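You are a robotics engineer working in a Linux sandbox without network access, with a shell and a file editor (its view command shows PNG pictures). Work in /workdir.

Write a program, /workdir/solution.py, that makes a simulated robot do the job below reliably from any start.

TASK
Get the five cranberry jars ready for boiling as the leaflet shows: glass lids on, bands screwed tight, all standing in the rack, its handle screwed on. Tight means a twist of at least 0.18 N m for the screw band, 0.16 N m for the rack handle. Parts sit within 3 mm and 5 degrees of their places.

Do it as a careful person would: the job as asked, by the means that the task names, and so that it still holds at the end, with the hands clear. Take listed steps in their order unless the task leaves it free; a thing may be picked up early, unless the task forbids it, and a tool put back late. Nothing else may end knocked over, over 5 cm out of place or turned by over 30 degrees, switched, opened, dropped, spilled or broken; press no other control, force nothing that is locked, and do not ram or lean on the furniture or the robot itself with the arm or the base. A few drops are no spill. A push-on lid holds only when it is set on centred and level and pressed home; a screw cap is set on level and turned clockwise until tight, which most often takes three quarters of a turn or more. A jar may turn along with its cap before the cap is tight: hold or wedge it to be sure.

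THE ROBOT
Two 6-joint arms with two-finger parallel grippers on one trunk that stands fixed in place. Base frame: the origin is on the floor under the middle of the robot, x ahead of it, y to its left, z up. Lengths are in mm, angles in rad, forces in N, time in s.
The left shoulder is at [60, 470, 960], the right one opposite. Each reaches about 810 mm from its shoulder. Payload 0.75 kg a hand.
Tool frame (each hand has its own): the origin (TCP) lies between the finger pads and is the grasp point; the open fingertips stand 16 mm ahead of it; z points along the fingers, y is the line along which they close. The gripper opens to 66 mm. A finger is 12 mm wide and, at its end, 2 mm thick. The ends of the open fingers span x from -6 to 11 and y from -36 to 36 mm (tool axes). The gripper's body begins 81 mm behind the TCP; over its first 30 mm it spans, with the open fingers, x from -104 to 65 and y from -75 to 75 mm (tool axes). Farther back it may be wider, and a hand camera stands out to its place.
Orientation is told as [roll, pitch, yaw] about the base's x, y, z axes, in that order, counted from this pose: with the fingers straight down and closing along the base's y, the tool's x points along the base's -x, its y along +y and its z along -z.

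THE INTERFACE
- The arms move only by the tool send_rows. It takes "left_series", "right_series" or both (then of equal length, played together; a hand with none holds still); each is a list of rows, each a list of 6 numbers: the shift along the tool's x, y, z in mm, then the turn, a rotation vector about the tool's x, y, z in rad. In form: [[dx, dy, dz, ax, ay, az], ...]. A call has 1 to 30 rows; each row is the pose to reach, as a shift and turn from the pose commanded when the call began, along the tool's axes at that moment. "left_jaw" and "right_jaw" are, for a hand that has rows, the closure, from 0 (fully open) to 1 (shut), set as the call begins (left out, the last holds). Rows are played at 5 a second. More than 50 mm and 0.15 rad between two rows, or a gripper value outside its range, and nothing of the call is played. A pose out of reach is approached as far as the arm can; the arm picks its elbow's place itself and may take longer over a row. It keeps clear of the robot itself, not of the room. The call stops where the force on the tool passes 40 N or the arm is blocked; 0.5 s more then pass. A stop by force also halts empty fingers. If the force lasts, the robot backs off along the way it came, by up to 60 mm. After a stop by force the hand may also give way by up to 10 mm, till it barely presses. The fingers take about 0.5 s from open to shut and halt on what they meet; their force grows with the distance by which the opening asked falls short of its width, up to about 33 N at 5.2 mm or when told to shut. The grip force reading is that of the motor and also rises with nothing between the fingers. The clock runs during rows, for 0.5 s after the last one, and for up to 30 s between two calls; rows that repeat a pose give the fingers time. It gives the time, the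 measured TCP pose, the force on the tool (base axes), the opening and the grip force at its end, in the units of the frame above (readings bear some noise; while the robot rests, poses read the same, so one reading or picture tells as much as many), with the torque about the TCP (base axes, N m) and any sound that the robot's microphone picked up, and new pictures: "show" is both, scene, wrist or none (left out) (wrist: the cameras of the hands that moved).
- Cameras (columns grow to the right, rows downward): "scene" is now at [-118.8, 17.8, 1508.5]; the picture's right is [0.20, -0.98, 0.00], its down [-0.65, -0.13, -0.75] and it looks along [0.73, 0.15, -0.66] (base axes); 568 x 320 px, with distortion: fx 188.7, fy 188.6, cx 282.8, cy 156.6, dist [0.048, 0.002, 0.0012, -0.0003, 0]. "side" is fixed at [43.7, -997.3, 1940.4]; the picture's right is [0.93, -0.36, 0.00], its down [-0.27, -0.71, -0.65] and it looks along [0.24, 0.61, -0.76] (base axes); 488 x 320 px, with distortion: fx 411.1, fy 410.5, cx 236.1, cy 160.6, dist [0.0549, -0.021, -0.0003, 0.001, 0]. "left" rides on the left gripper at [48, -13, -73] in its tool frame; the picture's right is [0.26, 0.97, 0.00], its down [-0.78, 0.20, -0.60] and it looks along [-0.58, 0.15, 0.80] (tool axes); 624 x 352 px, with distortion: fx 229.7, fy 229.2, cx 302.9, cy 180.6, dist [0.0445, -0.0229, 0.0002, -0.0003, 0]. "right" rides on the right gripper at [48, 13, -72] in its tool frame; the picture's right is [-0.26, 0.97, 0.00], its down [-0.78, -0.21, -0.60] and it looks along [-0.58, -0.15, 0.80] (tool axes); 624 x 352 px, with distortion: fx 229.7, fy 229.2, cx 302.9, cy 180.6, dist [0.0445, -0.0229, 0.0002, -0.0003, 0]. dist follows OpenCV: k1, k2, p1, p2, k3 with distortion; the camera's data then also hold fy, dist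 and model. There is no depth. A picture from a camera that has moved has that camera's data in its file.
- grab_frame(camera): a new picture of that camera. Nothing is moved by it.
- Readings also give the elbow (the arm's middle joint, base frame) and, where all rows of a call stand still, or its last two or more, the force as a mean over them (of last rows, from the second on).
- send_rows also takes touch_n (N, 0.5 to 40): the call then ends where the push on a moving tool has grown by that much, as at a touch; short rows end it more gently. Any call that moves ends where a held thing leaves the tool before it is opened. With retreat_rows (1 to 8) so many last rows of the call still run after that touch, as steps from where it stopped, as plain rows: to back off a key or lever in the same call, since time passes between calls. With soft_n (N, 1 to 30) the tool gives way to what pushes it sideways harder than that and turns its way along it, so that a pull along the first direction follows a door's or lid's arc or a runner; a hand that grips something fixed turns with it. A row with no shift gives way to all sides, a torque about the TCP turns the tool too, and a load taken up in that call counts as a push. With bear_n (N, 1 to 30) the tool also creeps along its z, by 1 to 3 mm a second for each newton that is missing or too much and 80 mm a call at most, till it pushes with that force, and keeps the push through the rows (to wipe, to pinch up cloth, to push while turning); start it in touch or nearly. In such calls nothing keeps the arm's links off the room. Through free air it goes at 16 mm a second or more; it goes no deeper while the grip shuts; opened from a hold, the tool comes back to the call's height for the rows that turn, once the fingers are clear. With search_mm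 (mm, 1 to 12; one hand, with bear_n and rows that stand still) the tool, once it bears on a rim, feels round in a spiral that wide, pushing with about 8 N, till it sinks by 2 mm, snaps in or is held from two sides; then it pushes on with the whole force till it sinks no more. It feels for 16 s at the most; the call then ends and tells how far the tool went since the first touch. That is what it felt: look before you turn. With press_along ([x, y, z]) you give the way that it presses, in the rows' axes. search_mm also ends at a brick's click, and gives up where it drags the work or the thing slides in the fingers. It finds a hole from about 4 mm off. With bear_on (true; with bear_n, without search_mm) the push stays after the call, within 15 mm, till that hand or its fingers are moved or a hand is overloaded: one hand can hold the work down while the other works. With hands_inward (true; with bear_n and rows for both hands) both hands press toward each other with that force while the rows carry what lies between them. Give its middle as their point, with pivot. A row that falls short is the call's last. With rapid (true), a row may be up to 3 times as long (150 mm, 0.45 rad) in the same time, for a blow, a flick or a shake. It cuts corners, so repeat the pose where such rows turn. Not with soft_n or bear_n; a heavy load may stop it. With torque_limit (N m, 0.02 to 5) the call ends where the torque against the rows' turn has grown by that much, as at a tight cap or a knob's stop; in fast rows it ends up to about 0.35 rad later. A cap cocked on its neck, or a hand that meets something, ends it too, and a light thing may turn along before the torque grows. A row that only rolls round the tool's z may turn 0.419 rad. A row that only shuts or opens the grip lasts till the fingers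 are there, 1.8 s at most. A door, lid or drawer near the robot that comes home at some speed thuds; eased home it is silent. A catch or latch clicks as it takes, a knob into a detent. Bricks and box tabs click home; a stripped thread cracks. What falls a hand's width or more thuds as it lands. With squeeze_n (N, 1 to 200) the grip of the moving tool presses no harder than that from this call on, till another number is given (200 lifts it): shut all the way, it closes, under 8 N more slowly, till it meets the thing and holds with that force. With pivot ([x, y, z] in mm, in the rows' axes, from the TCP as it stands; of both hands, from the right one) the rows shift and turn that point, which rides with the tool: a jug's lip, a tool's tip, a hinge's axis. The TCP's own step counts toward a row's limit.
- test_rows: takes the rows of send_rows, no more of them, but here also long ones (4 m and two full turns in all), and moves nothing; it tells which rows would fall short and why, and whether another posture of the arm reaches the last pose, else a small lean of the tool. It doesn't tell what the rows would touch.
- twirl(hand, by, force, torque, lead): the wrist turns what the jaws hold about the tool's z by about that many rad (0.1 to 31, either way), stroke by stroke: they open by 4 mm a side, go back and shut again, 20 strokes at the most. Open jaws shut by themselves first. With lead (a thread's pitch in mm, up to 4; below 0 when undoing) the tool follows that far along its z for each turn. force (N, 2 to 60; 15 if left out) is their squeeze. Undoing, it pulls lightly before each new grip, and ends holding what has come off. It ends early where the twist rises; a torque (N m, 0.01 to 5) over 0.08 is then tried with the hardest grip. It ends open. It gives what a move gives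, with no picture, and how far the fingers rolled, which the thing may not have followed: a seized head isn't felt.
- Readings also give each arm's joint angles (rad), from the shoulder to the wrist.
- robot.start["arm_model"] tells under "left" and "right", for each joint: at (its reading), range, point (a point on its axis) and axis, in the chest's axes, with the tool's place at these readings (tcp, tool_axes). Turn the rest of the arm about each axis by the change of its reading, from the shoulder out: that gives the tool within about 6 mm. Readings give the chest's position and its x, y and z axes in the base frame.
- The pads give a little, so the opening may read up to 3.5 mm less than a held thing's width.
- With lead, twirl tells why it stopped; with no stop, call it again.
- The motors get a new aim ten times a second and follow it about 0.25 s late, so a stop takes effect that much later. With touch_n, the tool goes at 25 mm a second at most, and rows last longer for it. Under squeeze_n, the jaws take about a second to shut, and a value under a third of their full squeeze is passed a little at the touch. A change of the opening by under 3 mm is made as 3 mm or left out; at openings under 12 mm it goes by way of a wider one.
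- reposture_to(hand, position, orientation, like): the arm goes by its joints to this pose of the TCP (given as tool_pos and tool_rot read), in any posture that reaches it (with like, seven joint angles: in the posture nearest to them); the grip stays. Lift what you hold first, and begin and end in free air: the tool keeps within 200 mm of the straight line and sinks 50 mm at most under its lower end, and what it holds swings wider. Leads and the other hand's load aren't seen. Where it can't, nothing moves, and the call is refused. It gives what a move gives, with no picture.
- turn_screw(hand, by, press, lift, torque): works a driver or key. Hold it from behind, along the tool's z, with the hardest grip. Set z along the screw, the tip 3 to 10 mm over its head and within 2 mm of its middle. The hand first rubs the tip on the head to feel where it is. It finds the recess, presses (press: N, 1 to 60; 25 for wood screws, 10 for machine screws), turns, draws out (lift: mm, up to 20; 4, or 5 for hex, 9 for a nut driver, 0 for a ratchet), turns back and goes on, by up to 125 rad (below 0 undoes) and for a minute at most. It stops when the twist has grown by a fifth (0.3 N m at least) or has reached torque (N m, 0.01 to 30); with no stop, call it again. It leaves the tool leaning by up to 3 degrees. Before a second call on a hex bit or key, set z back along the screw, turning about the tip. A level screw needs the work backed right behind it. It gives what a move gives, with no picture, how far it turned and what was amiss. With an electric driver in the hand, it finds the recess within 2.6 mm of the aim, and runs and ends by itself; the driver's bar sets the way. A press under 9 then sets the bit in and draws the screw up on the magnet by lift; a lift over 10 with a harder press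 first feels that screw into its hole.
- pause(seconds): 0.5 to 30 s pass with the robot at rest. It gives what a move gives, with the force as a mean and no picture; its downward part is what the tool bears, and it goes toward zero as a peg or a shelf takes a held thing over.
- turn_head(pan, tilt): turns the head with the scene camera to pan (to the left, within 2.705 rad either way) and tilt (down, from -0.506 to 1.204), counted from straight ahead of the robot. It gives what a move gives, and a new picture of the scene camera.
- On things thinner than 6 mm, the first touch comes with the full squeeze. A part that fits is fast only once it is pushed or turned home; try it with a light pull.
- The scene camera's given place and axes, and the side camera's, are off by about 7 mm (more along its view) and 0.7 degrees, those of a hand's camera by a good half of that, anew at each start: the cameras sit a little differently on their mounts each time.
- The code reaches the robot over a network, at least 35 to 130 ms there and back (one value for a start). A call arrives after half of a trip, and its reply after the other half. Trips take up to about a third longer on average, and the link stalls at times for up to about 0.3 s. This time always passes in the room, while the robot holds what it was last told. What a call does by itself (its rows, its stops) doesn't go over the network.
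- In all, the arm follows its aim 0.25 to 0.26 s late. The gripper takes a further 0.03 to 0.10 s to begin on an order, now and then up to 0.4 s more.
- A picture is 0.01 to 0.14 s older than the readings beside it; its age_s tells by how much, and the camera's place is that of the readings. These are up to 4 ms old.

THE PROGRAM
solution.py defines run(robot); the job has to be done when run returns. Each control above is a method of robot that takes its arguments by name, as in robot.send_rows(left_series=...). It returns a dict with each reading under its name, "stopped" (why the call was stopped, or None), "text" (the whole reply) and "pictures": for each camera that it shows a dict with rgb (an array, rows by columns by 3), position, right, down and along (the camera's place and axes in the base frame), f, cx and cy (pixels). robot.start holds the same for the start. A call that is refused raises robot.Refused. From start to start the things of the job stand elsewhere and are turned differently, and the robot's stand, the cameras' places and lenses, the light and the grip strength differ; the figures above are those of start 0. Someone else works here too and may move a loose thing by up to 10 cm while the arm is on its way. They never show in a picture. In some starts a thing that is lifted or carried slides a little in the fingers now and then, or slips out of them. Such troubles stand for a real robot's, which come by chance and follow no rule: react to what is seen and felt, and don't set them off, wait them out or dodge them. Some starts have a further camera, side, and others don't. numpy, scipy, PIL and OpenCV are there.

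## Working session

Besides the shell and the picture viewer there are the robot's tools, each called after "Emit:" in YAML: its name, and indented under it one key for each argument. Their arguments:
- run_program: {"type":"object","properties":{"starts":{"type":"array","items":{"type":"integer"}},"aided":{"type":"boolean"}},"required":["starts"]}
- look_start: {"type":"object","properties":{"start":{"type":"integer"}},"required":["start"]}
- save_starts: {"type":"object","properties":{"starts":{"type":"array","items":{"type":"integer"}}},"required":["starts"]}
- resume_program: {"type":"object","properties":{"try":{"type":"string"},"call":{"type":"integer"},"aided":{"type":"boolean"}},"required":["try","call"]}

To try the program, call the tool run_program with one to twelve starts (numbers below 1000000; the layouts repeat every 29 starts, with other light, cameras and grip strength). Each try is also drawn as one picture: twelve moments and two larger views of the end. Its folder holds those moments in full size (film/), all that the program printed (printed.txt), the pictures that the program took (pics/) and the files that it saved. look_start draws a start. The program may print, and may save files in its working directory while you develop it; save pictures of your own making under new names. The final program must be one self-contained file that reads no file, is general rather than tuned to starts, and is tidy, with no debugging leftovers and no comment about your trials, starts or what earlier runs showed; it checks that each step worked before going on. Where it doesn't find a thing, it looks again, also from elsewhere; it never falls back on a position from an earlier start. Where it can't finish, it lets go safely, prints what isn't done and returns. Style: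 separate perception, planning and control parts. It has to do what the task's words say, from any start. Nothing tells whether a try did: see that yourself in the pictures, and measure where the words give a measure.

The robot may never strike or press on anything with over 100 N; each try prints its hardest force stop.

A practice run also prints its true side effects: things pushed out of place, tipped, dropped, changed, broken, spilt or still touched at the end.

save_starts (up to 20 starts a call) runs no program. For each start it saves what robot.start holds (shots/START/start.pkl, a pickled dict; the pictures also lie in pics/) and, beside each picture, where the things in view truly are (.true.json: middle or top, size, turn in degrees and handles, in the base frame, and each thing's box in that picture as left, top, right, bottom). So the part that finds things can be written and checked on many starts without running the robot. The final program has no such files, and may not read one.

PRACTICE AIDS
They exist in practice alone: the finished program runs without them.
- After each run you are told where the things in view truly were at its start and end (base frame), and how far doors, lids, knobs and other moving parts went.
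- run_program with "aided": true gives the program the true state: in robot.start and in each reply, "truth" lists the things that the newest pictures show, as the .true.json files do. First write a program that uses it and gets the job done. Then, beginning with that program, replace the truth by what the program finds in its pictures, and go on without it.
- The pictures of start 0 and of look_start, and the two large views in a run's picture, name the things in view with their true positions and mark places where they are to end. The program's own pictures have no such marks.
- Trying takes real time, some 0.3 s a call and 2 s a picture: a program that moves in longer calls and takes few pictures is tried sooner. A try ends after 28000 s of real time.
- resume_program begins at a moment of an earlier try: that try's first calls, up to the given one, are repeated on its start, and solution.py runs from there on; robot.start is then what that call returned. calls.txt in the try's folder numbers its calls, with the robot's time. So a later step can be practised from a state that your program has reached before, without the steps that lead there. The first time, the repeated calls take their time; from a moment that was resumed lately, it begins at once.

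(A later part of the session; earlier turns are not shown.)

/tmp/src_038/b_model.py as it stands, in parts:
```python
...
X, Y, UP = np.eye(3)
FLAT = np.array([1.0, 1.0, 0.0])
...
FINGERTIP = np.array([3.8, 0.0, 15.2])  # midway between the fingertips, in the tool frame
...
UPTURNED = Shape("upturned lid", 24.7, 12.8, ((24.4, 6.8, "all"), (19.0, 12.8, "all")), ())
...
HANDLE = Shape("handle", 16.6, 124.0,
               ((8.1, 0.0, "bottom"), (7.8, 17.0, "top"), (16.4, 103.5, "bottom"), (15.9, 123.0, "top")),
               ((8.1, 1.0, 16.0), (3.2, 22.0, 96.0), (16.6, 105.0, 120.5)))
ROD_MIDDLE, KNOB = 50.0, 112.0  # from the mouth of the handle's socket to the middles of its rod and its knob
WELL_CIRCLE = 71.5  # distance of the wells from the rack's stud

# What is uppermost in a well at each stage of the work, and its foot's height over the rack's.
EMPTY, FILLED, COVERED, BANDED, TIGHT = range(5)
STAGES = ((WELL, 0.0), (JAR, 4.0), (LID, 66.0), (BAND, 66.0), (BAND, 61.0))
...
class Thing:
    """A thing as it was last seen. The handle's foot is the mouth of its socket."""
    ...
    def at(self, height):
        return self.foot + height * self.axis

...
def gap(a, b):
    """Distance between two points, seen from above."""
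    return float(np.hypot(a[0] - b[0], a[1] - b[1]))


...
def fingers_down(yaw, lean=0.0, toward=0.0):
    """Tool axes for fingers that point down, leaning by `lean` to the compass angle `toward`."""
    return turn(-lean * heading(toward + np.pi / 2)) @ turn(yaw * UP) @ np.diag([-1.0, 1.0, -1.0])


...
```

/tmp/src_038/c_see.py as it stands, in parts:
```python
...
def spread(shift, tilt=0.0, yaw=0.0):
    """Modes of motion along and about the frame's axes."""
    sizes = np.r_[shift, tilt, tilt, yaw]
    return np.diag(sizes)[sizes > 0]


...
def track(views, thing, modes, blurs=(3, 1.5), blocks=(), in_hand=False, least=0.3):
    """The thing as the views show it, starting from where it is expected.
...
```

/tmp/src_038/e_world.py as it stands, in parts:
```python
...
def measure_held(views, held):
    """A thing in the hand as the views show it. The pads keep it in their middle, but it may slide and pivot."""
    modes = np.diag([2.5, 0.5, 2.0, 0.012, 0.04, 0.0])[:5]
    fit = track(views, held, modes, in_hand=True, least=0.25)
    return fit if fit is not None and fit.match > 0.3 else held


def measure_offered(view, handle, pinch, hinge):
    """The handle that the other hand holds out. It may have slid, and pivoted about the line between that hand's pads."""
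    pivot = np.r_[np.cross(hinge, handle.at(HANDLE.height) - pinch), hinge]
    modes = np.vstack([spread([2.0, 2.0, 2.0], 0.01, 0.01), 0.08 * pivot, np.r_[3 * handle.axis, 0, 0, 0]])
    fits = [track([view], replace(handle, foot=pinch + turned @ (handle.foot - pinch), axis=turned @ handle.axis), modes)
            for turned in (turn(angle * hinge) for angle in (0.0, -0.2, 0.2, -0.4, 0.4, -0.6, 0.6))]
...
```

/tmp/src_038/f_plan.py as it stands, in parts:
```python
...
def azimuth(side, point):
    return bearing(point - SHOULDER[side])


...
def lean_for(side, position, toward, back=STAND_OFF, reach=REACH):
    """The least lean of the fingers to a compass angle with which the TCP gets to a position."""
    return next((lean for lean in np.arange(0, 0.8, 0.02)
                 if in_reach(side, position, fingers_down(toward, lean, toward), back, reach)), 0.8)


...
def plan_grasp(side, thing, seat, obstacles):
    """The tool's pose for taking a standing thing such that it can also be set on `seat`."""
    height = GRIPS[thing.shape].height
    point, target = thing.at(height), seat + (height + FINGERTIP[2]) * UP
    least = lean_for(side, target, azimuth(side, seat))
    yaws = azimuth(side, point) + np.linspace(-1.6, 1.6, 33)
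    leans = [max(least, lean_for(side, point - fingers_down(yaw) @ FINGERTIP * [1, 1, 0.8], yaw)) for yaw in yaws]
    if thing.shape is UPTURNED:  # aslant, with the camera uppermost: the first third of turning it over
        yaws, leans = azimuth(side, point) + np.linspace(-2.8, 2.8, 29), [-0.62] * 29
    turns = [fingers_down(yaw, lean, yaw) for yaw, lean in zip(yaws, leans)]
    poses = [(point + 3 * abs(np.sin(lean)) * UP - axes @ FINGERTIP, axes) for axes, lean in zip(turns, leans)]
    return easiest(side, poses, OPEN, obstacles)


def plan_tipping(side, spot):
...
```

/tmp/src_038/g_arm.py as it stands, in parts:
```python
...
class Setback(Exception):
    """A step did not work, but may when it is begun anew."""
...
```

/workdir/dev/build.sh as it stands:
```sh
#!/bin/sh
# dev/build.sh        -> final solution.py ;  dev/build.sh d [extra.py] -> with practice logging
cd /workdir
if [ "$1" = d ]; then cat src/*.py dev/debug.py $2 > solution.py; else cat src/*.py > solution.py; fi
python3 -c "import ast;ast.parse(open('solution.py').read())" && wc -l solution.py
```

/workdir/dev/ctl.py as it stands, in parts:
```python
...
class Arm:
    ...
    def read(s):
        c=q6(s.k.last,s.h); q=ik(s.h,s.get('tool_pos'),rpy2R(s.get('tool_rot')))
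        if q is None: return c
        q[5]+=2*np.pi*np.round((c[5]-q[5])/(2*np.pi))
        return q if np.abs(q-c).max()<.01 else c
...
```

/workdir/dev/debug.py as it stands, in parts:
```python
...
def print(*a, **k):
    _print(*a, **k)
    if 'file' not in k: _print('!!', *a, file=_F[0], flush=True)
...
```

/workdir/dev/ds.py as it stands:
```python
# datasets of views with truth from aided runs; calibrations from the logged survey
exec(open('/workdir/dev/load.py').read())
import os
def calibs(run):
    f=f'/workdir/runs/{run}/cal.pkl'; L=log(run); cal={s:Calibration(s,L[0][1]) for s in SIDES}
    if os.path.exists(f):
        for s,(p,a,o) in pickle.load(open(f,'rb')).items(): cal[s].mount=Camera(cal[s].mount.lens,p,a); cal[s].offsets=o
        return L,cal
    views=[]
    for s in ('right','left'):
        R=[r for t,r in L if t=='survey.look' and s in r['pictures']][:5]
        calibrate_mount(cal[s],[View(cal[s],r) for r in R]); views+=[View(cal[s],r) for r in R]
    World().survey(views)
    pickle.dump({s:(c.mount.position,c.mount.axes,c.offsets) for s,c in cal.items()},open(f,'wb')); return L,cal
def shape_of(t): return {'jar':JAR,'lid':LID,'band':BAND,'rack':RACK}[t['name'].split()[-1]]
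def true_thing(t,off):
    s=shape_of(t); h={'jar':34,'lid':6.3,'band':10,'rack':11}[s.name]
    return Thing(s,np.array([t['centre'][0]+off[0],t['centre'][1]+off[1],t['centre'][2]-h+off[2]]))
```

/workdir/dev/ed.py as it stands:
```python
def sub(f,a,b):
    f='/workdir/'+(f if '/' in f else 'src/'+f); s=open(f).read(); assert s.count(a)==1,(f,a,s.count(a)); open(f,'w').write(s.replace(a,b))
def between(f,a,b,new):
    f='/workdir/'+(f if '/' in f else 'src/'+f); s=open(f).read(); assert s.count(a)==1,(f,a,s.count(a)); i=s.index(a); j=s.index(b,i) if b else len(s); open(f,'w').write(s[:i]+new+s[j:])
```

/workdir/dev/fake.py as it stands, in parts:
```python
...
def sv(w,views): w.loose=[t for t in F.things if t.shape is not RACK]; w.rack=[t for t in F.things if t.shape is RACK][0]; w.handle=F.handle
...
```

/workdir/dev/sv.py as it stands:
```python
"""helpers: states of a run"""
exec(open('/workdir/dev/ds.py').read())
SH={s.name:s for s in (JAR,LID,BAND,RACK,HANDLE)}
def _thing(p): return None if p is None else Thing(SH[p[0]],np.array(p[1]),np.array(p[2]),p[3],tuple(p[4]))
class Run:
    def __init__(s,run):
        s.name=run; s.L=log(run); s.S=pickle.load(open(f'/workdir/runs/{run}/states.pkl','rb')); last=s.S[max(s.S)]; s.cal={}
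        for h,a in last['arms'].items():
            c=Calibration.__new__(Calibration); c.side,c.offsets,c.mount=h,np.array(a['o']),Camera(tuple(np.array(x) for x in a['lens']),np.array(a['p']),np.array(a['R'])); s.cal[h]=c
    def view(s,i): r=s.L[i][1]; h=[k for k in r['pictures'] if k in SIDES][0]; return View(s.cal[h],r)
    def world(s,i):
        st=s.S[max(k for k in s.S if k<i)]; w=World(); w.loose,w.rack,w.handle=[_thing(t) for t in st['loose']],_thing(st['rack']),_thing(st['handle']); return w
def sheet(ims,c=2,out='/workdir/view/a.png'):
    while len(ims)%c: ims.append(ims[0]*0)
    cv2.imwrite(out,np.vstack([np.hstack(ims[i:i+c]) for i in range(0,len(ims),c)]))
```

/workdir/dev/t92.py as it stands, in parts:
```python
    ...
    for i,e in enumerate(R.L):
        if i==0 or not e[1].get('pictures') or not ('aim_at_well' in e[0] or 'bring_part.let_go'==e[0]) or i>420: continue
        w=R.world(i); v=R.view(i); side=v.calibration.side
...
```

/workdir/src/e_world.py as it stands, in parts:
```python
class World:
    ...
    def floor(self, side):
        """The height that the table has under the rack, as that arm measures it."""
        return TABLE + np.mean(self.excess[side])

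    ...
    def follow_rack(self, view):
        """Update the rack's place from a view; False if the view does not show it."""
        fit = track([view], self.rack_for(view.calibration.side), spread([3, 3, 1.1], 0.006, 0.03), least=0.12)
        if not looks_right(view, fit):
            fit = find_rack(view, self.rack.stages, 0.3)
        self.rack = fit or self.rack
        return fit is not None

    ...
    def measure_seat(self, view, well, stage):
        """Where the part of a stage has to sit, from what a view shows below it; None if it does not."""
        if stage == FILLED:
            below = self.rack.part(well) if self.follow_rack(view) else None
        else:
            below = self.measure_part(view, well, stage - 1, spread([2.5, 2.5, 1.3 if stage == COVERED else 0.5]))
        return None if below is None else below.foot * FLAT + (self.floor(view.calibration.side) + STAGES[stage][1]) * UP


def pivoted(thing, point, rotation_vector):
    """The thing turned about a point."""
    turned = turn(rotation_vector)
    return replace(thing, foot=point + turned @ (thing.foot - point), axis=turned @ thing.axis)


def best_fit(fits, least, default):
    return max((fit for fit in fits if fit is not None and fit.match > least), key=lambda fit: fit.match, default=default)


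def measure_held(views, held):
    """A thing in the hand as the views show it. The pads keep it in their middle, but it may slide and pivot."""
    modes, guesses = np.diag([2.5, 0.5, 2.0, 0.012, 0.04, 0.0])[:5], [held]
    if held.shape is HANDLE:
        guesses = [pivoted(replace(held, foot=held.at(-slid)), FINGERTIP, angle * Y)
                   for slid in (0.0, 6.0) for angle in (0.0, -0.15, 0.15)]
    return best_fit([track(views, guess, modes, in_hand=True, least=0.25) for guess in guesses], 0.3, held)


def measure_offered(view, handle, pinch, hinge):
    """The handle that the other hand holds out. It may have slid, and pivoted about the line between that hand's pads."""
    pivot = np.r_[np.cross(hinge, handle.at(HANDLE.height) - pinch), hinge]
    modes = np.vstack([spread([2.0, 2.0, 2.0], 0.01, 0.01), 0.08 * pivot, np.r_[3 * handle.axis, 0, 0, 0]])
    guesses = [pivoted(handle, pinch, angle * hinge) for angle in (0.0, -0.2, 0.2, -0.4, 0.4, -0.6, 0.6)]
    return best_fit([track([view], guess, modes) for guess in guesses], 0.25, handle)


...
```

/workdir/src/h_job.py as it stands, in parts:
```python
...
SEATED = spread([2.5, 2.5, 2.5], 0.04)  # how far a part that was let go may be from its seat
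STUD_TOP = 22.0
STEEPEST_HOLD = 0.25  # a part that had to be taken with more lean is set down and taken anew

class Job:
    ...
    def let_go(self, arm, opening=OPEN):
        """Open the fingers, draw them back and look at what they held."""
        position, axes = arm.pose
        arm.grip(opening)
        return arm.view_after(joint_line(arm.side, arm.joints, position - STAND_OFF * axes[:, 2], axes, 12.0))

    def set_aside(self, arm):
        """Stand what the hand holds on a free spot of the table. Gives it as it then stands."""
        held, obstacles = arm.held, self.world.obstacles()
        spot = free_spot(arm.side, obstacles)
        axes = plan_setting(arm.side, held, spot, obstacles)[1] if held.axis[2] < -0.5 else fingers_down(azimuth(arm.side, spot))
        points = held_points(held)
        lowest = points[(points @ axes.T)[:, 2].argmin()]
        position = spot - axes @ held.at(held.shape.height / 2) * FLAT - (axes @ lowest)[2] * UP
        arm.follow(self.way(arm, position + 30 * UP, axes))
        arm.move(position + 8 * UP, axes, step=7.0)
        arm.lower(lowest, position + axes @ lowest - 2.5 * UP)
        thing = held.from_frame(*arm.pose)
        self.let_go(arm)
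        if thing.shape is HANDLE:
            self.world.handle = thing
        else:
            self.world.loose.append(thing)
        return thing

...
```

```bash
cd /workdir && cat > /tmp/ed2.py <<'E'
exec(open('/workdir/dev/ed.py').read())
between('e_world.py','''    modes, guesses = np.diag(''','def measure_offered(','''    modes = np.diag([2.5, 0.5, 2.0, 0.012, 0.04, 0.0])[:5]
    fits = [track(views, held, modes, in_hand=True, least=0.25)]
    if held.shape is HANDLE and best_fit(fits, 0.42, None) is None:
        guesses = [pivoted(replace(held, foot=held.at(-slid)), FINGERTIP, angle * Y)
                   for slid in (0.0, 6.0) for angle in (0.0, -0.15, 0.15)]
        fits += [track(views, guess, modes, in_hand=True, least=0.25) for guess in guesses]
    return best_fit(fits, 0.3, held)


''')
E
python3 /tmp/ed2.py; for s in 209 210 216; do echo == $s; grep -B14 -A9 "did not get round" runs/038_start$s/trace.txt | cut -c1-175 | sed 's/ t[0-9]*([0-9]*)//; s/bring_part.//' | tr -s ' '; done
```

```text
== 209
98 r let_go.grip n2 tip [344.9 -62.5 817.3] z(0.003 0.010) q6 0.05 F [-2. -2. 2.] Tz -0.01 w 65.4 
99 r let_go n6 tip [346.2 -62.3 867.9] z(0.013 0.015) q6 0.05 F [-0. 1. -3.] Tz 0.03 w 65.4 PIC 
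 part 4 lid [347.9 -60.9 809.7] ax(0.016 0.031) m0.73 rel [-0.3 -3.2 -3.6] 
STEP 99 2
100 r fetch.look n13 tip [ 607. -107.3 802.2] z(0.412 0.275) q6 0.03 F [2. 1. 2.] Tz 0.0 w 65.4 PIC 
 measure lid [627.5 -94.9 751. ] ax(0.000 0.000) m0.80 
101 r fetch.pick_up.take.move n4 tip [626.9 -95. 783.7] z(0.413 0.268) q6 0.05 F [-8. -5. 1.] Tz 0.07 w 65.4 
102 r fetch.pick_up.take.lower n9 tip [630. -93.2 766.2] z(0.425 0.277) q6 0.04 F [0. 0. 0.] Tz -0.03 w 65.4 
 lower off [2.6 1.8 4.7]
103 r fetch.pick_up.take.lower n5 tip [628.6 -92.4 765.5] z(0.418 0.280) q6 0.04 F [-1. 0. 1.] Tz -0.05 w 65.4 
 lower off [1.1 2.5 4. ]
104 r fetch.pick_up.take.lower n5 tip [628.4 -94. 765.3] z(0.417 0.273) q6 0.04 F [-5. -5. 2.] Tz 0.03 w 65.4 
 lower off [0.9 0.9 3.8]
105 r fetch.pick_up.take.move n4 tip [ 607.8 -106. 804.4] z(0.415 0.279) q6 0.03 F [ 8. 6. -2.] Tz -0.02 w 65.4 
!! Once more, as the fingers did not get round the thing
106 r fetch.look n2 tip [ 606.6 -107. 803.8] z(0.414 0.277) q6 0.04 F [ 7. 4. -3.] Tz 0.0 w 65.4 PIC 
 measure lid [627.8 -95. 751. ] ax(0.000 0.000) m0.79 
107 r fetch.pick_up.take.move n4 tip [625.7 -94.1 782.4] z(0.413 0.277) q6 0.04 F [-8. -6. 1.] Tz 0.0 w 65.4 
108 r fetch.pick_up.take.lower n9 tip [627.8 -94.3 760.8] z(0.418 0.273) q6 0.04 F [-7. -4. 3.] Tz -0.01 w 65.4 
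 lower off [-0. 0.6 -0.7]
109 r fetch.pick_up.take.grip n3 tip [628.9 -93.8 761.1] z(0.421 0.276) q6 0.03 F [-6. -4. 1.] Tz -0.05 w 47.5 
110 r set_aside n18 tip [ 318.4 -210.4 785.7] z(0.484 -0.142) q6 2.15 F [ 0. -1. 1.] Tz -0.02 w 47.5 
111 r set_aside.move n4 tip [ 317.8 -210.3 764. ] z(0.482 -0.149) q6 2.22 F [-1. -3. 2.] Tz -0.02 w 47.5 
112 r set_aside.lower n6 tip [ 317.4 -209.1 754.4] z(0.479 -0.147) q6 2.23 F [-1. -2. 4.] Tz -0.07 w 47.5 
== 210
 lower off [-0.3 0.2 0.2]
160 l insert.lower n5 tip [257.8 44.2 818.5] z(0.004 -0.008) q6 -0.04 F [-3. 5. 6.] Tz -0.02 w 54.9 
 lower off [ 0. -0.8 3. ]
161 l let_go.grip n2 tip [257.7 45.4 814.5] z(0.003 0.000) q6 -0.04 F [-2. 4. 0.] Tz -0.05 w 65.9 
162 l let_go n6 tip [257.7 44.6 865.7] z(0.001 -0.001) q6 -0.04 F [ 0. 0. -2.] Tz -0.04 w 65.9 PIC 
 part 2 band [256.5 45.2 812.6] ax(0.017 -0.019) m0.67 rel [ 0.2 -2.1 2.5] 
STEP 162 3
163 l take_arm.park n18 tip [286.2 441.1 999.7] z(-0.012 0.002) q6 -0.04 F [ 1. -1. -3.] Tz 0.0 w 65.9 
164 r fetch.look n11 tip [ 450.1 -223.2 806.2] z(0.001 0.004) q6 0.04 F [-4. -2. 1.] Tz -0.04 w 65.9 PIC 
 measure band [ 454.3 -224.2 751. ] ax(0.000 0.000) m0.82 
165 r fetch.pick_up.take.move n3 tip [ 453.8 -222.2 780.4] z(-0.003 0.001) q6 0.04 F [-3. -2. 2.] Tz -0.09 w 65.9 
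166 r fetch.pick_up.take.lower n9 tip [ 458.9 -223.6 769.2] z(0.018 -0.007) q6 0.05 F [-8. -4. 20.] Tz -0.19 w 65.9 
 lower off [ 4.6 0.6 12.2]
167 r fetch.pick_up.take.move n4 tip [ 451.2 -225. 804.3] z(0.005 0.002) q6 0.04 F [ 4. 2. -2.] Tz -0.04 w 65.9 
!! Once more, as the fingers did not get round the thing
168 r fetch.look n2 tip [ 453.7 -223. 806.2] z(0.006 0.004) q6 0.04 F [-5. -3. 0.] Tz 0.0 w 65.9 PIC 
 measure None 
169 r fetch.look n5 tip [ 438. -234.7 919.5] z(-0.002 -0.002) q6 0.05 F [ 0. 0. -2.] Tz 0.05 w 65.9 PIC 
!! Once more, as the band is not where it was
170 r fetch.look n5 tip [ 506.7 -242.2 806.2] z(0.000 -0.000) q6 0.04 F [-7. -2. 1.] Tz -0.05 w 65.9 PIC 
 measure band [ 506. -242.2 751. ] ax(0.000 0.000) m0.85 
171 r fetch.pick_up.take.move n3 tip [ 506.4 -242.6 780.3] z(0.001 0.000) q6 0.04 F [1. 0. 1.] Tz 0.03 w 65.9 
172 r fetch.pick_up.take.lower n9 tip [ 502.3 -244.5 752.4] z(-0.018 -0.009) q6 0.04 F [-5. -4. 0.] Tz 0.06 w 65.9 
 lower off [-3.7 -2.2 -4.6]
== 216
366 r set_handle.fetch_handle.locate_handle.views_around.take_arm.park n20 tip [ 291.8 -400. 986. ] z(-0.008 0.003) q6 -0.32 F [3. 2. 1.] Tz 0.04 w 65.8 
367 r set_handle.fetch_handle.locate_handle.views_around.take_arm.park n5 tip [ 286.5 -440.5 1003.7] z(-0.006 0.005) q6 -0.01 F [ 1. -0. -2.] Tz 0.06 w 65.8 
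368 l set_handle.fetch_handle.locate_handle.views_around.look n16 tip [540.4 520.8 962.5] z(0.007 -0.005) q6 -1.61 F [-7. -2. -2.] Tz 0.04 w 65.8 PIC 
 handle handle [631.9 411.4 762.1] ax(-0.357 0.933) m0.79
369 l set_handle.fetch_handle.locate_handle.look n9 tip [602.1 473.7 884.1] z(0.005 0.001) q6 -0.73 F [-9. -0. -1.] Tz -0.08 w 65.8 PIC 
370 l set_handle.fetch_handle.locate_handle.look n15 tip [599.1 447.5 886.2] z(-0.001 0.000) q6 0.70 F [ 2. 0. -2.] Tz -0.09 w 65.8 PIC 
 handle handle [632.9 413.8 759.7] ax(-0.367 0.930) m0.72
371 l set_handle.fetch_handle.take_handle.look n14 tip [616.7 457.6 801. ] z(0.002 0.002) q6 1.95 F [-3. 0. 0.] Tz -0.05 w 65.8 PIC 
372 l set_handle.fetch_handle.take_handle.pick_up.take.move n3 tip [613.1 460. 777.3] z(0.000 0.000) q6 1.92 F [ 1. -1. 2.] Tz 0.04 w 31.7 
373 l set_handle.fetch_handle.take_handle.pick_up.take.lower n9 tip [612.3 461.3 752.3] z(-0.004 0.005) q6 1.92 F [-2. -0. 2.] Tz 0.06 w 31.7 
 lower off [-1.2 0.3 -1.2]
374 l set_handle.fetch_handle.take_handle.pick_up.take.grip n3 tip [612.9 462. 752.3] z(0.000 0.005) q6 1.91 F [-0. -0. 4.] Tz -0.02 w 13.6 
375 l set_handle.fetch_handle.take_handle.pick_up.take.grip n2 tip [613. 462. 751.8] z(0.001 0.003) q6 1.91 F [ 3. -0. 6.] Tz 0.05 w 31.7 
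376 l set_handle.fetch_handle.take_handle.pick_up.take.move n5 tip [616.9 462.4 801. ] z(0.004 0.004) q6 1.94 F [ 0. 1. -3.] Tz -0.09 w 31.6 
!! Once more, as the fingers did not get round the thing
377 l free_hands.grip n2 tip [619.1 461.6 803.9] z(0.015 0.001) q6 1.94 F [ 5. 1. -2.] Tz -0.09 w 65.6 
378 l free_hands.look n21 tip [597.7 465. 918.1] z(-0.001 0.001) q6 -0.01 F [ 0. -1. -3.] Tz 0.05 w 65.6 PIC 
379 l set_handle.fetch_handle.locate_handle.look n9 tip [601.6 469.8 878.7] z(-0.002 0.001) q6 -0.73 F [ 1. -1. 2.] Tz 0.04 w 65.6 PIC 
380 l set_handle.fetch_handle.locate_handle.look n16 tip [599.6 451. 878.7] z(0.001 0.003) q6 0.70 F [ 6. -1. -0.] Tz -0.09 w 65.6 PIC 
 handle handle [623.6 410.9 761.6] ax(-0.349 0.937) m0.71
381 l set_handle.fetch_handle.take_handle.look n14 tip [600.4 470.2 800.8] z(-0.000 0.000) q6 1.90 F [ 1. -1. 1.] Tz -0.06 w 65.6 PIC 
382 l set_handle.fetch_handle.take_handle.pick_up.take.move n3 tip [597.6 475. 774.2] z(-0.002 -0.004) q6 1.88 F [-0. -1. 2.] Tz 0.05 w 31.6 
383 l set_handle.fetch_handle.take_handle.pick_up.take.lower n9 tip [597.8 475.1 751.6] z(-0.006 -0.004) q6 1.88 F [-4. -1. 4.] Tz 0.03 w 31.4 
 lower off [-0.6 -0.2 -0.6]
```

```bash
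cd /workdir && cat > dev/t110.py <<'E'
exec(open('/workdir/dev/sv.py').read())
runs=sorted(os.path.basename(d) for p in sys.argv[1:] for d in glob.glob(f'/workdir/runs/{p}*'))
for name in runs:
    R=Run(name); a=[i for i,(t,r) in enumerate(R.L) if t=='tighten_handle.look' and r['pictures']]; b=[i for i,(t,r) in enumerate(R.L) if t=='tighten_handle.let_go' and r['pictures']]
    if not b: continue
    w=R.world(b[-1]); s=''
    for i in (a[-1],b[-1]):
        v=R.view(i); ok=w.follow_rack(v); g=Thing(HANDLE,w.rack.at(8))
        h=track([v],g,spread([2,2,3.],.02)); s+=' | %s %s %s m%.2f'%(ok,(h.foot-w.rack.foot).round(1),(h.at(124)-w.rack.foot).round(1),h.match)
    print(name[4:],s,flush=True)
E
(timeout 500 python3 dev/t110.py 038 > /tmp/o1.txt 2>&1 &) ; timeout 500 python3 dev/t110.py 036 032 | tr -s ' '; cat /tmp/o1.txt | tr -s ' '
```

```text
start104 | True [ 0.9 -1. 11.4] [ -0.1 -1.1 135.4] m0.51 | True [ 1.1 -1.9 9.5] [ 1.3 -0.6 133.5] m0.47
start108 | True [ 1.2 -1.8 11. ] [ 0.7 0.1 135. ] m0.50 | True [ 0.7 2.5 10.8] [ 1.1 1.1 134.8] m0.49
start110 | True [ 1. 1.4 11.5] [ -1. -0. 135.5] m0.51 | True [ 0.6 -1.2 8.3] [ -0.2 0.2 132.3] m0.51
start113 | True [ 1.2 -0.2 10.7] [ -0.3 -0.2 134.7] m0.49 | True [-1.3 -2.7 7.7] [ 0.6 -0.1 131.6] m0.48
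start114 | True [ 1.4 1. 10.7] [ -0.6 0.6 134.7] m0.40 | True [-2.2 1.2 9.4] [ 0.4 0.5 133.4] m0.51
start117 | True [ 0.6 1.8 11.5] [ -0.2 0.1 135.5] m0.47 | True [ 0.7 -1. 8.2] [ 0.7 0.4 132.2] m0.50
start121 | True [ 0.4 0.9 11.4] [ 1.1 -0.1 135.4] m0.44 | True [ 0.1 -0.9 7.8] [ 1.2 0.3 131.8] m0.46
start128 | True [ 1.3 0.7 11.4] [ 0.1 0.2 135.4] m0.53 | True [ 1. -1.8 9.7] [ 1.2 -0.4 133.7] m0.50
start138 | True [ 0.3 1. 12. ] [ 0.1 0. 136. ] m0.51 | True [ 0.8 -0.4 8.4] [ 0.1 0.1 132.4] m0.52
start145 | True [ 0.6 1.5 10.3] [ -1.2 -0.2 134.3] m0.41 | True [ 0.1 -0.8 7.4] [ -1.1 0.2 131.4] m0.43
start156 | True [ 0.9 -0.8 10.6] [ -1. -0.5 134.6] m0.47 | True [-0.3 -0.9 7.9] [ -0.3 -0.1 131.9] m0.48
start111 | True [ 0.4 1.4 11.1] [ -0.5 0.6 135.1] m0.49 | True [ 0.7 -1.4 9.6] [ 0.9 0.1 133.6] m0.45
start116 | True [ 0.1 0.8 11.4] [ -1.5 0.5 135.4] m0.50 | True [-0.2 -1. 8.8] [ -1.2 0.5 132.8] m0.49
start140 | True [ 0.5 1.5 11.8] [ -0.4 0.7 135.8] m0.43 | True [0.6 1.7 9.9] [ 0. -0.1 133.8] m0.47
start150 | True [ 0.1 1.8 11.4] [ 0.3 1.4 135.4] m0.54 | True [1.9 0.2 8.8] [ 1.1 1.3 132.8] m0.46
start158 | True [ 0.9 -0.8 10.7] [ -0.5 0.4 134.7] m0.37 | True [-0.6 -1.5 8.4] [ 0.2 -0.7 132.4] m0.42
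start200 | True [ 1.1 0.1 11.3] [ 0.2 -0.6 135.3] m0.50 | True [-0.8 1.1 7.7] [ 1.4 -0.5 131.7] m0.40
start202 | True [ 0.3 2. 11.2] [ 0. 0.2 135.2] m0.47 | True [0.4 0.7 9. ] [ 0.6 -0.3 133. ] m0.46
start203 | True [ 0.8 1.6 11.7] [ -1.3 1. 135.7] m0.47 | True [-0.4 -0.7 8.5] [ -0.9 0.6 132.5] m0.49
start204 | True [ 1.7 -0.6 12.1] [ 0.2 0.5 136.1] m0.43 | True [ 0.3 -0.6 8.3] [ -0.2 0.1 132.3] m0.47
start89 | True [ 0. -0.1 9.7] [ -0. 0.7 133.7] m0.33 | True [-2.3 2.5 8.1] [ 1.1 -0. 132.1] m0.47
start206 | True [ 0.6 0.8 11.3] [ -0.8 0.1 135.3] m0.50 | True [ 0.1 -0.5 8.3] [ 0.2 0.5 132.3] m0.46
start207 | True [ 0.6 -0.1 10.2] [ -0.5 1.7 134.2] m0.42 | True [ 0.7 2. 10.4] [ 0.4 0.6 134.4] m0.50
start208 | True [-0. 1.3 11.1] [ -0.2 1.1 135.1] m0.47 | True [1.4 1.9 9.5] [ 1.7 0.3 133.5] m0.49
start209 | True [ 1.6 1.6 11.2] [ 0. 1.1 135.2] m0.45 | True [ 1.9 -1.6 8.8] [ 0.2 1.3 132.8] m0.39
start210 | True [ 0.7 -0.3 11.2] [ -1.1 0.9 135.2] m0.42 | True [-1.4 -1. 10.3] [ -0.8 0.1 134.3] m0.45
start211 | True [-2.5 0.6 10.1] [ -1.3 0.9 134.1] m0.51 | True [ 2.2 -0.5 6.9] [ 0.7 1.6 130.9] m0.50
start212 | True [-0.2 1.7 11.6] [ -2.1 1.4 135.6] m0.48 | True [-0.9 -0.2 8. ] [ -1. 1.1 131.9] m0.47
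start214 | True [-0.5 1.3 11. ] [ -1.3 -0.1 135. ] m0.49 | True [-0.9 -0.2 7.6] [ -0.3 0.4 131.6] m0.46
start215 | True [ 1. 1.6 11.8] [ -0.6 1. 135.8] m0.51 | True [-0.1 -0.7 8.5] [ 0.7 1.1 132.5] m0.51
start216 | True [ 1.1 1.6 13.1] [ 0.4 0.2 137.1] m0.48 | True [-0.1 -1.3 9.7] [ -0.2 -0.3 133.7] m0.53
start217 | True [ 0.6 1.7 11.6] [ 0.4 0.6 135.6] m0.49 | True [1.3 1.6 8.5] [ 0.4 0.6 132.5] m0.47
```

```bash
cd /workdir && cat > dev/t111.py <<'E'
import glob,re,sys
for d in sorted(x for p in sys.argv[1:] for x in glob.glob(f'/workdir/runs/{p}*')):
    L=open(d+'/trace.txt').read().split('\n'); prev=None; first=0; tot=0; out=[]; z=[]
    for l in L:
        m=re.match(r'(\d+) ([lr]) \S+ (\S+) n\d+ tip \[(.*?)\].*q6 (\S+) F \[(.*?)\] Tz (\S+) w (\S+)',l)
        if not m: continue
        q=float(m[5]); tag=m[3]
        if prev and prev[0]==m[2] and tag.endswith('roll') and 'wind_back' not in tag and 'handle' in tag:
            dq=abs(q-prev[1])
            if tag.startswith('set_handle'): first+=dq
            else: tot+=dq; out.append('%s%.1f(%s)'%('W' if 'wrench' in tag else '',dq,m[7]))
        if tag=='set_handle.insert': first=0
        prev=(m[2],q)
    if tot: print(d[-12:],'first %.1f total %.1f'%(first,first+tot),' '.join(out))
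E
python3 dev/t111.py 032 036 038
```

```text
032_start104 first 5.3 total 18.8 2.7(0.11) 2.6(0.11) 2.7(0.08) 2.6(0.1) 2.7(-0.38) W0.0(-0.33) W0.1(0.37)
032_start108 first 5.3 total 18.9 2.7(0.05) 2.6(0.03) 2.7(0.1) 2.6(0.11) 2.7(0.31) W0.2(-0.28) W0.0(0.45)
032_start110 first 5.3 total 18.6 2.7(0.08) 2.6(0.08) 2.7(0.09) 2.6(0.05) 2.6(-0.27) W0.0(-0.29) W0.0(0.32) W0.0(0.3) W0.0(0.31) W0.0(0.36)
032_start113 first 5.3 total 18.7 2.7(0.07) 2.5(0.08) 2.7(0.06) 2.6(0.09) 2.7(-0.21) W0.0(-0.31) W0.0(0.36)
032_start114 first 5.3 total 18.7 2.7(0.08) 2.6(0.07) 2.7(0.09) 2.6(0.08) 2.7(-0.32) W0.0(-0.34) W0.0(0.34)
032_start117 first 5.3 total 18.8 2.7(0.1) 2.6(0.08) 2.7(0.08) 2.6(0.09) 2.7(-0.31) W0.1(-0.32) W0.0(0.32) W0.0(0.3) W0.0(0.28) W0.0(0.33)
032_start121 first 5.3 total 19.1 2.7(0.15) 2.5(0.15) 2.7(0.09) 2.6(0.08) 2.7(0.29) W0.4(-0.14) W0.0(0.49)
032_start128 first 5.4 total 18.9 2.7(0.05) 2.7(0.07) 2.8(0.1) 2.6(0.07) 2.7(-0.36) W0.0(-0.34) W0.1(0.41)
032_start138 first 5.3 total 18.8 2.7(0.08) 2.6(0.12) 2.8(0.1) 2.6(0.04) 2.7(-0.36) W0.0(-0.34) W0.0(0.35)
032_start145 first 5.3 total 18.7 2.7(0.09) 2.6(0.08) 2.7(0.07) 2.6(0.07) 2.7(-0.36) W0.0(-0.35) W0.0(0.33)
032_start156 first 5.3 total 18.7 2.8(0.04) 2.5(0.11) 2.7(0.05) 2.6(0.05) 2.7(-0.32) W0.0(-0.35) W0.0(0.34)
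036_start111 first 5.3 total 18.8 2.7(0.08) 2.6(0.09) 2.7(0.1) 2.6(0.07) 2.7(-0.29) W0.0(-0.3) W0.0(0.36)
036_start116 first 5.3 total 18.8 2.7(0.09) 2.6(0.04) 2.7(0.12) 2.6(0.08) 2.7(-0.27) W0.0(-0.3) W0.0(0.3) W0.0(0.34)
036_start140 first 5.3 total 18.8 2.7(0.08) 2.6(0.05) 2.7(0.13) 2.6(0.03) 2.6(-0.29) W0.0(-0.31) W0.0(0.37)
036_start150 first 5.2 total 19.3 2.7(0.08) 2.5(0.07) 2.7(0.1) 2.6(0.09) 2.7(0.18) 0.7(-0.36) W0.0(-0.38) W0.0(0.38)
036_start158 first 5.3 total 18.7 2.7(0.08) 2.6(0.12) 2.7(0.09) 2.6(0.11) 2.7(-0.29) W0.0(-0.31) W0.1(0.34)
036_start200 first 5.2 total 18.9 2.7(0.07) 2.5(0.08) 2.7(0.1) 2.6(0.08) 2.7(0.28) W0.2(-0.29) W0.0(0.48)
036_start202 first 5.3 total 18.8 2.7(0.06) 2.6(0.07) 2.7(0.09) 2.6(0.08) 2.7(-0.35) W0.0(-0.39) W0.0(0.37)
036_start203 first 5.3 total 18.6 2.7(0.07) 2.6(0.06) 2.7(0.12) 2.6(0.06) 2.5(-0.32) W0.0(-0.29) W0.0(0.32) W0.0(0.36)
036_start204 first 5.3 total 18.7 2.7(0.1) 2.6(0.06) 2.7(0.06) 2.6(0.09) 2.7(-0.05) W0.0(-0.28) W0.0(0.33)
/036_start89 first 5.4 total 18.9 2.7(0.1) 2.7(0.1) 2.7(0.06) 2.6(0.13) 2.7(-0.36) W0.0(-0.35) W0.0(0.34)
038_start206 first 5.3 total 18.8 2.7(0.11) 2.6(0.1) 2.7(0.08) 2.6(0.12) 2.7(-0.17) W0.0(-0.34) W0.0(0.4)
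038_start207 first 5.2 total 18.7 2.7(0.04) 2.5(0.11) 2.7(0.08) 2.6(0.1) 2.7(-0.07) W0.0(-0.3) W0.0(0.32) W0.0(0.36)
038_start208 first 5.2 total 18.6 2.7(0.12) 2.5(0.09) 2.7(0.05) 2.6(0.05) 2.7(-0.28) W0.0(-0.33) W0.0(0.34)
038_start209 first 5.2 total 19.2 2.7(0.13) 2.5(0.03) 2.7(0.14) 2.6(0.09) 2.7(0.13) 0.6(-0.37) W0.0(-0.3) W0.0(0.49)
038_start210 first 5.3 total 18.7 2.7(0.08) 2.5(0.05) 2.7(0.07) 2.6(0.08) 2.7(-0.27) W0.0(-0.34) W0.1(0.38)
038_start211 first 5.3 total 19.0 2.7(0.07) 2.6(0.08) 2.7(0.08) 2.6(0.09) 2.7(0.25) W0.3(-0.33) W0.0(0.43)
038_start212 first 5.3 total 18.8 2.8(0.1) 2.6(0.1) 2.7(0.1) 2.6(0.07) 2.7(-0.24) W0.0(-0.37) W0.0(0.35)
038_start214 first 5.3 total 18.8 2.7(0.08) 2.6(0.03) 2.8(0.07) 2.6(0.06) 2.7(-0.05) W0.0(-0.31) W0.1(0.32) W0.0(0.33)
038_start215 first 5.4 total 18.8 2.7(0.07) 2.7(0.08) 2.7(0.07) 2.6(0.08) 2.5(-0.31) W0.0(-0.28) W0.0(0.35)
038_start216 first 5.3 total 18.8 2.7(0.07) 2.6(0.06) 2.7(0.08) 2.6(0.14) 2.7(-0.33) W0.0(-0.33) W0.0(0.36)
038_start217 first 2.7 total 18.8 2.7(0.07) 2.5(0.06) 2.7(0.08) 2.6(0.09) 2.7(0.06) 2.6(0.06) W0.0(-0.37) W0.1(0.34)
```

```bash
cd /workdir && cat > /tmp/ed3.py <<'E'
exec(open('/workdir/dev/ed.py').read())
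between('f_plan.py','''    least = lean_for(side, target, azimuth(side, seat))''','''    turns = [fingers_down(yaw, lean, yaw)''','''    if thing.shape is UPTURNED:  # aslant, with the camera uppermost: the first third of turning it over
        yaws = azimuth(side, point) + np.arange(-2.8, 2.9, 0.2)
        leans = [-0.62] * len(yaws)
    else:
        yaws, least = azimuth(side, point) + np.linspace(-1.6, 1.6, 33), lean_for(side, target, azimuth(side, seat))
        leans = [max(least, lean_for(side, point - fingers_down(yaw) @ FINGERTIP * [1, 1, 0.8], yaw)) for yaw in yaws]
''')
sub('e_world.py','''        return None if below is None else below.foot * FLAT + (self.floor(view.calibration.side) + STAGES[stage][1]) * UP
''','''        return None if below is None else below.foot * FLAT + (self.floor(view.calibration.side) + STAGES[stage][1]) * UP

    def handle_stands(self, view):
        """Whether a view shows the handle upright on the rack's stud."""
        if not self.follow_rack(view):
            return False
        seat = self.rack.at(HANDLE_SEAT)
        fit = best_fit([track([view], Thing(HANDLE, seat), spread([2, 2, 3], 0.02))], 0.3, None)
        return fit is not None and gap(fit.at(HANDLE.height), seat) < 5 and fit.foot[2] < seat[2] + 4.5
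''')
sub('b_model.py','''WELL_CIRCLE = 71.5  # distance of the wells from the rack's stud
''','''WELL_CIRCLE = 71.5  # distance of the wells from the rack's stud
STUD_TOP, HANDLE_SEAT = 22.0, 8.5  # over the rack's foot: the stud's top, and the socket's mouth when it is screwed down
''')
sub('h_job.py','''STUD_TOP = 22.0
''','')
sub('h_job.py','''        self.let_go(arm)
        self.handle_tight = True
''','''        if not world.handle_stands(self.let_go(arm)):
            raise Setback("the handle is not seen to stand on its stud")
        self.handle_tight = True
''')
E
python3 /tmp/ed3.py && cat > dev/t112.py <<'E'
exec(open('/workdir/dev/sv.py').read())
runs=sorted(os.path.basename(d) for p in sys.argv[1:] for d in glob.glob(f'/workdir/runs/{p}*'))
for name in runs:
    R=Run(name); b=[i for i,(t,r) in enumerate(R.L) if t=='tighten_handle.let_go' and r['pictures']]; c=[i for i,(t,r) in enumerate(R.L) if t=='tighten_band.let_go' and r['pictures']]
    if b: print(name[9:],R.world(b[-1]).handle_stands(R.view(b[-1])),R.world(b[-1]).handle_stands(R.view(c[-1])),end='; ',flush=True)
E
(timeout 300 python3 dev/t112.py 038 036 > /tmp/o1.txt 2>&1 &); G=0 timeout 200 python3 dev/fake.py 3 2>&1 | tail -8; cat /tmp/o1.txt; cat src/a_head.py
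```

```text
3 bbbbbjjjjjlllllr Done: five closed jars stand in the rack, and its handle is on.
   sim 843 s, calls 422, pics 82, cpu 4.7 bend (np.float64(0.42), 181) min clr (11, 0.5) max lean 0.5
111 True False; 116 True False; 140 True False; 150 True False; 158 True False; 200 True False; 202 True False; 203 True False; 204 True False; 89 True False; 206 True False; 207 True False; 208 True False; 209 True False; 210 True False; 211 True False; 212 True False; 214 True False; 215 True False; 216 True False; 217 True False; """Get five cranberry jars ready for boiling.

In the leaflet's order: the rack is drawn within reach, the jars go into its wells, then come the
glass lids, the screw bands and the handle. The file has four parts: the model of robot and
things, perception, planning and control. Lengths are in mm, angles in rad, in the base frame.
"""
from collections import namedtuple
from dataclasses import dataclass, field, replace
from itertools import cycle

import cv2
import numpy as np
from scipy import ndimage
from scipy.spatial.transform import Rotation
```

```bash
cd /workdir && sh dev/build.sh d && cp -r src /tmp/src_039
```

```text
1990 solution.py
```

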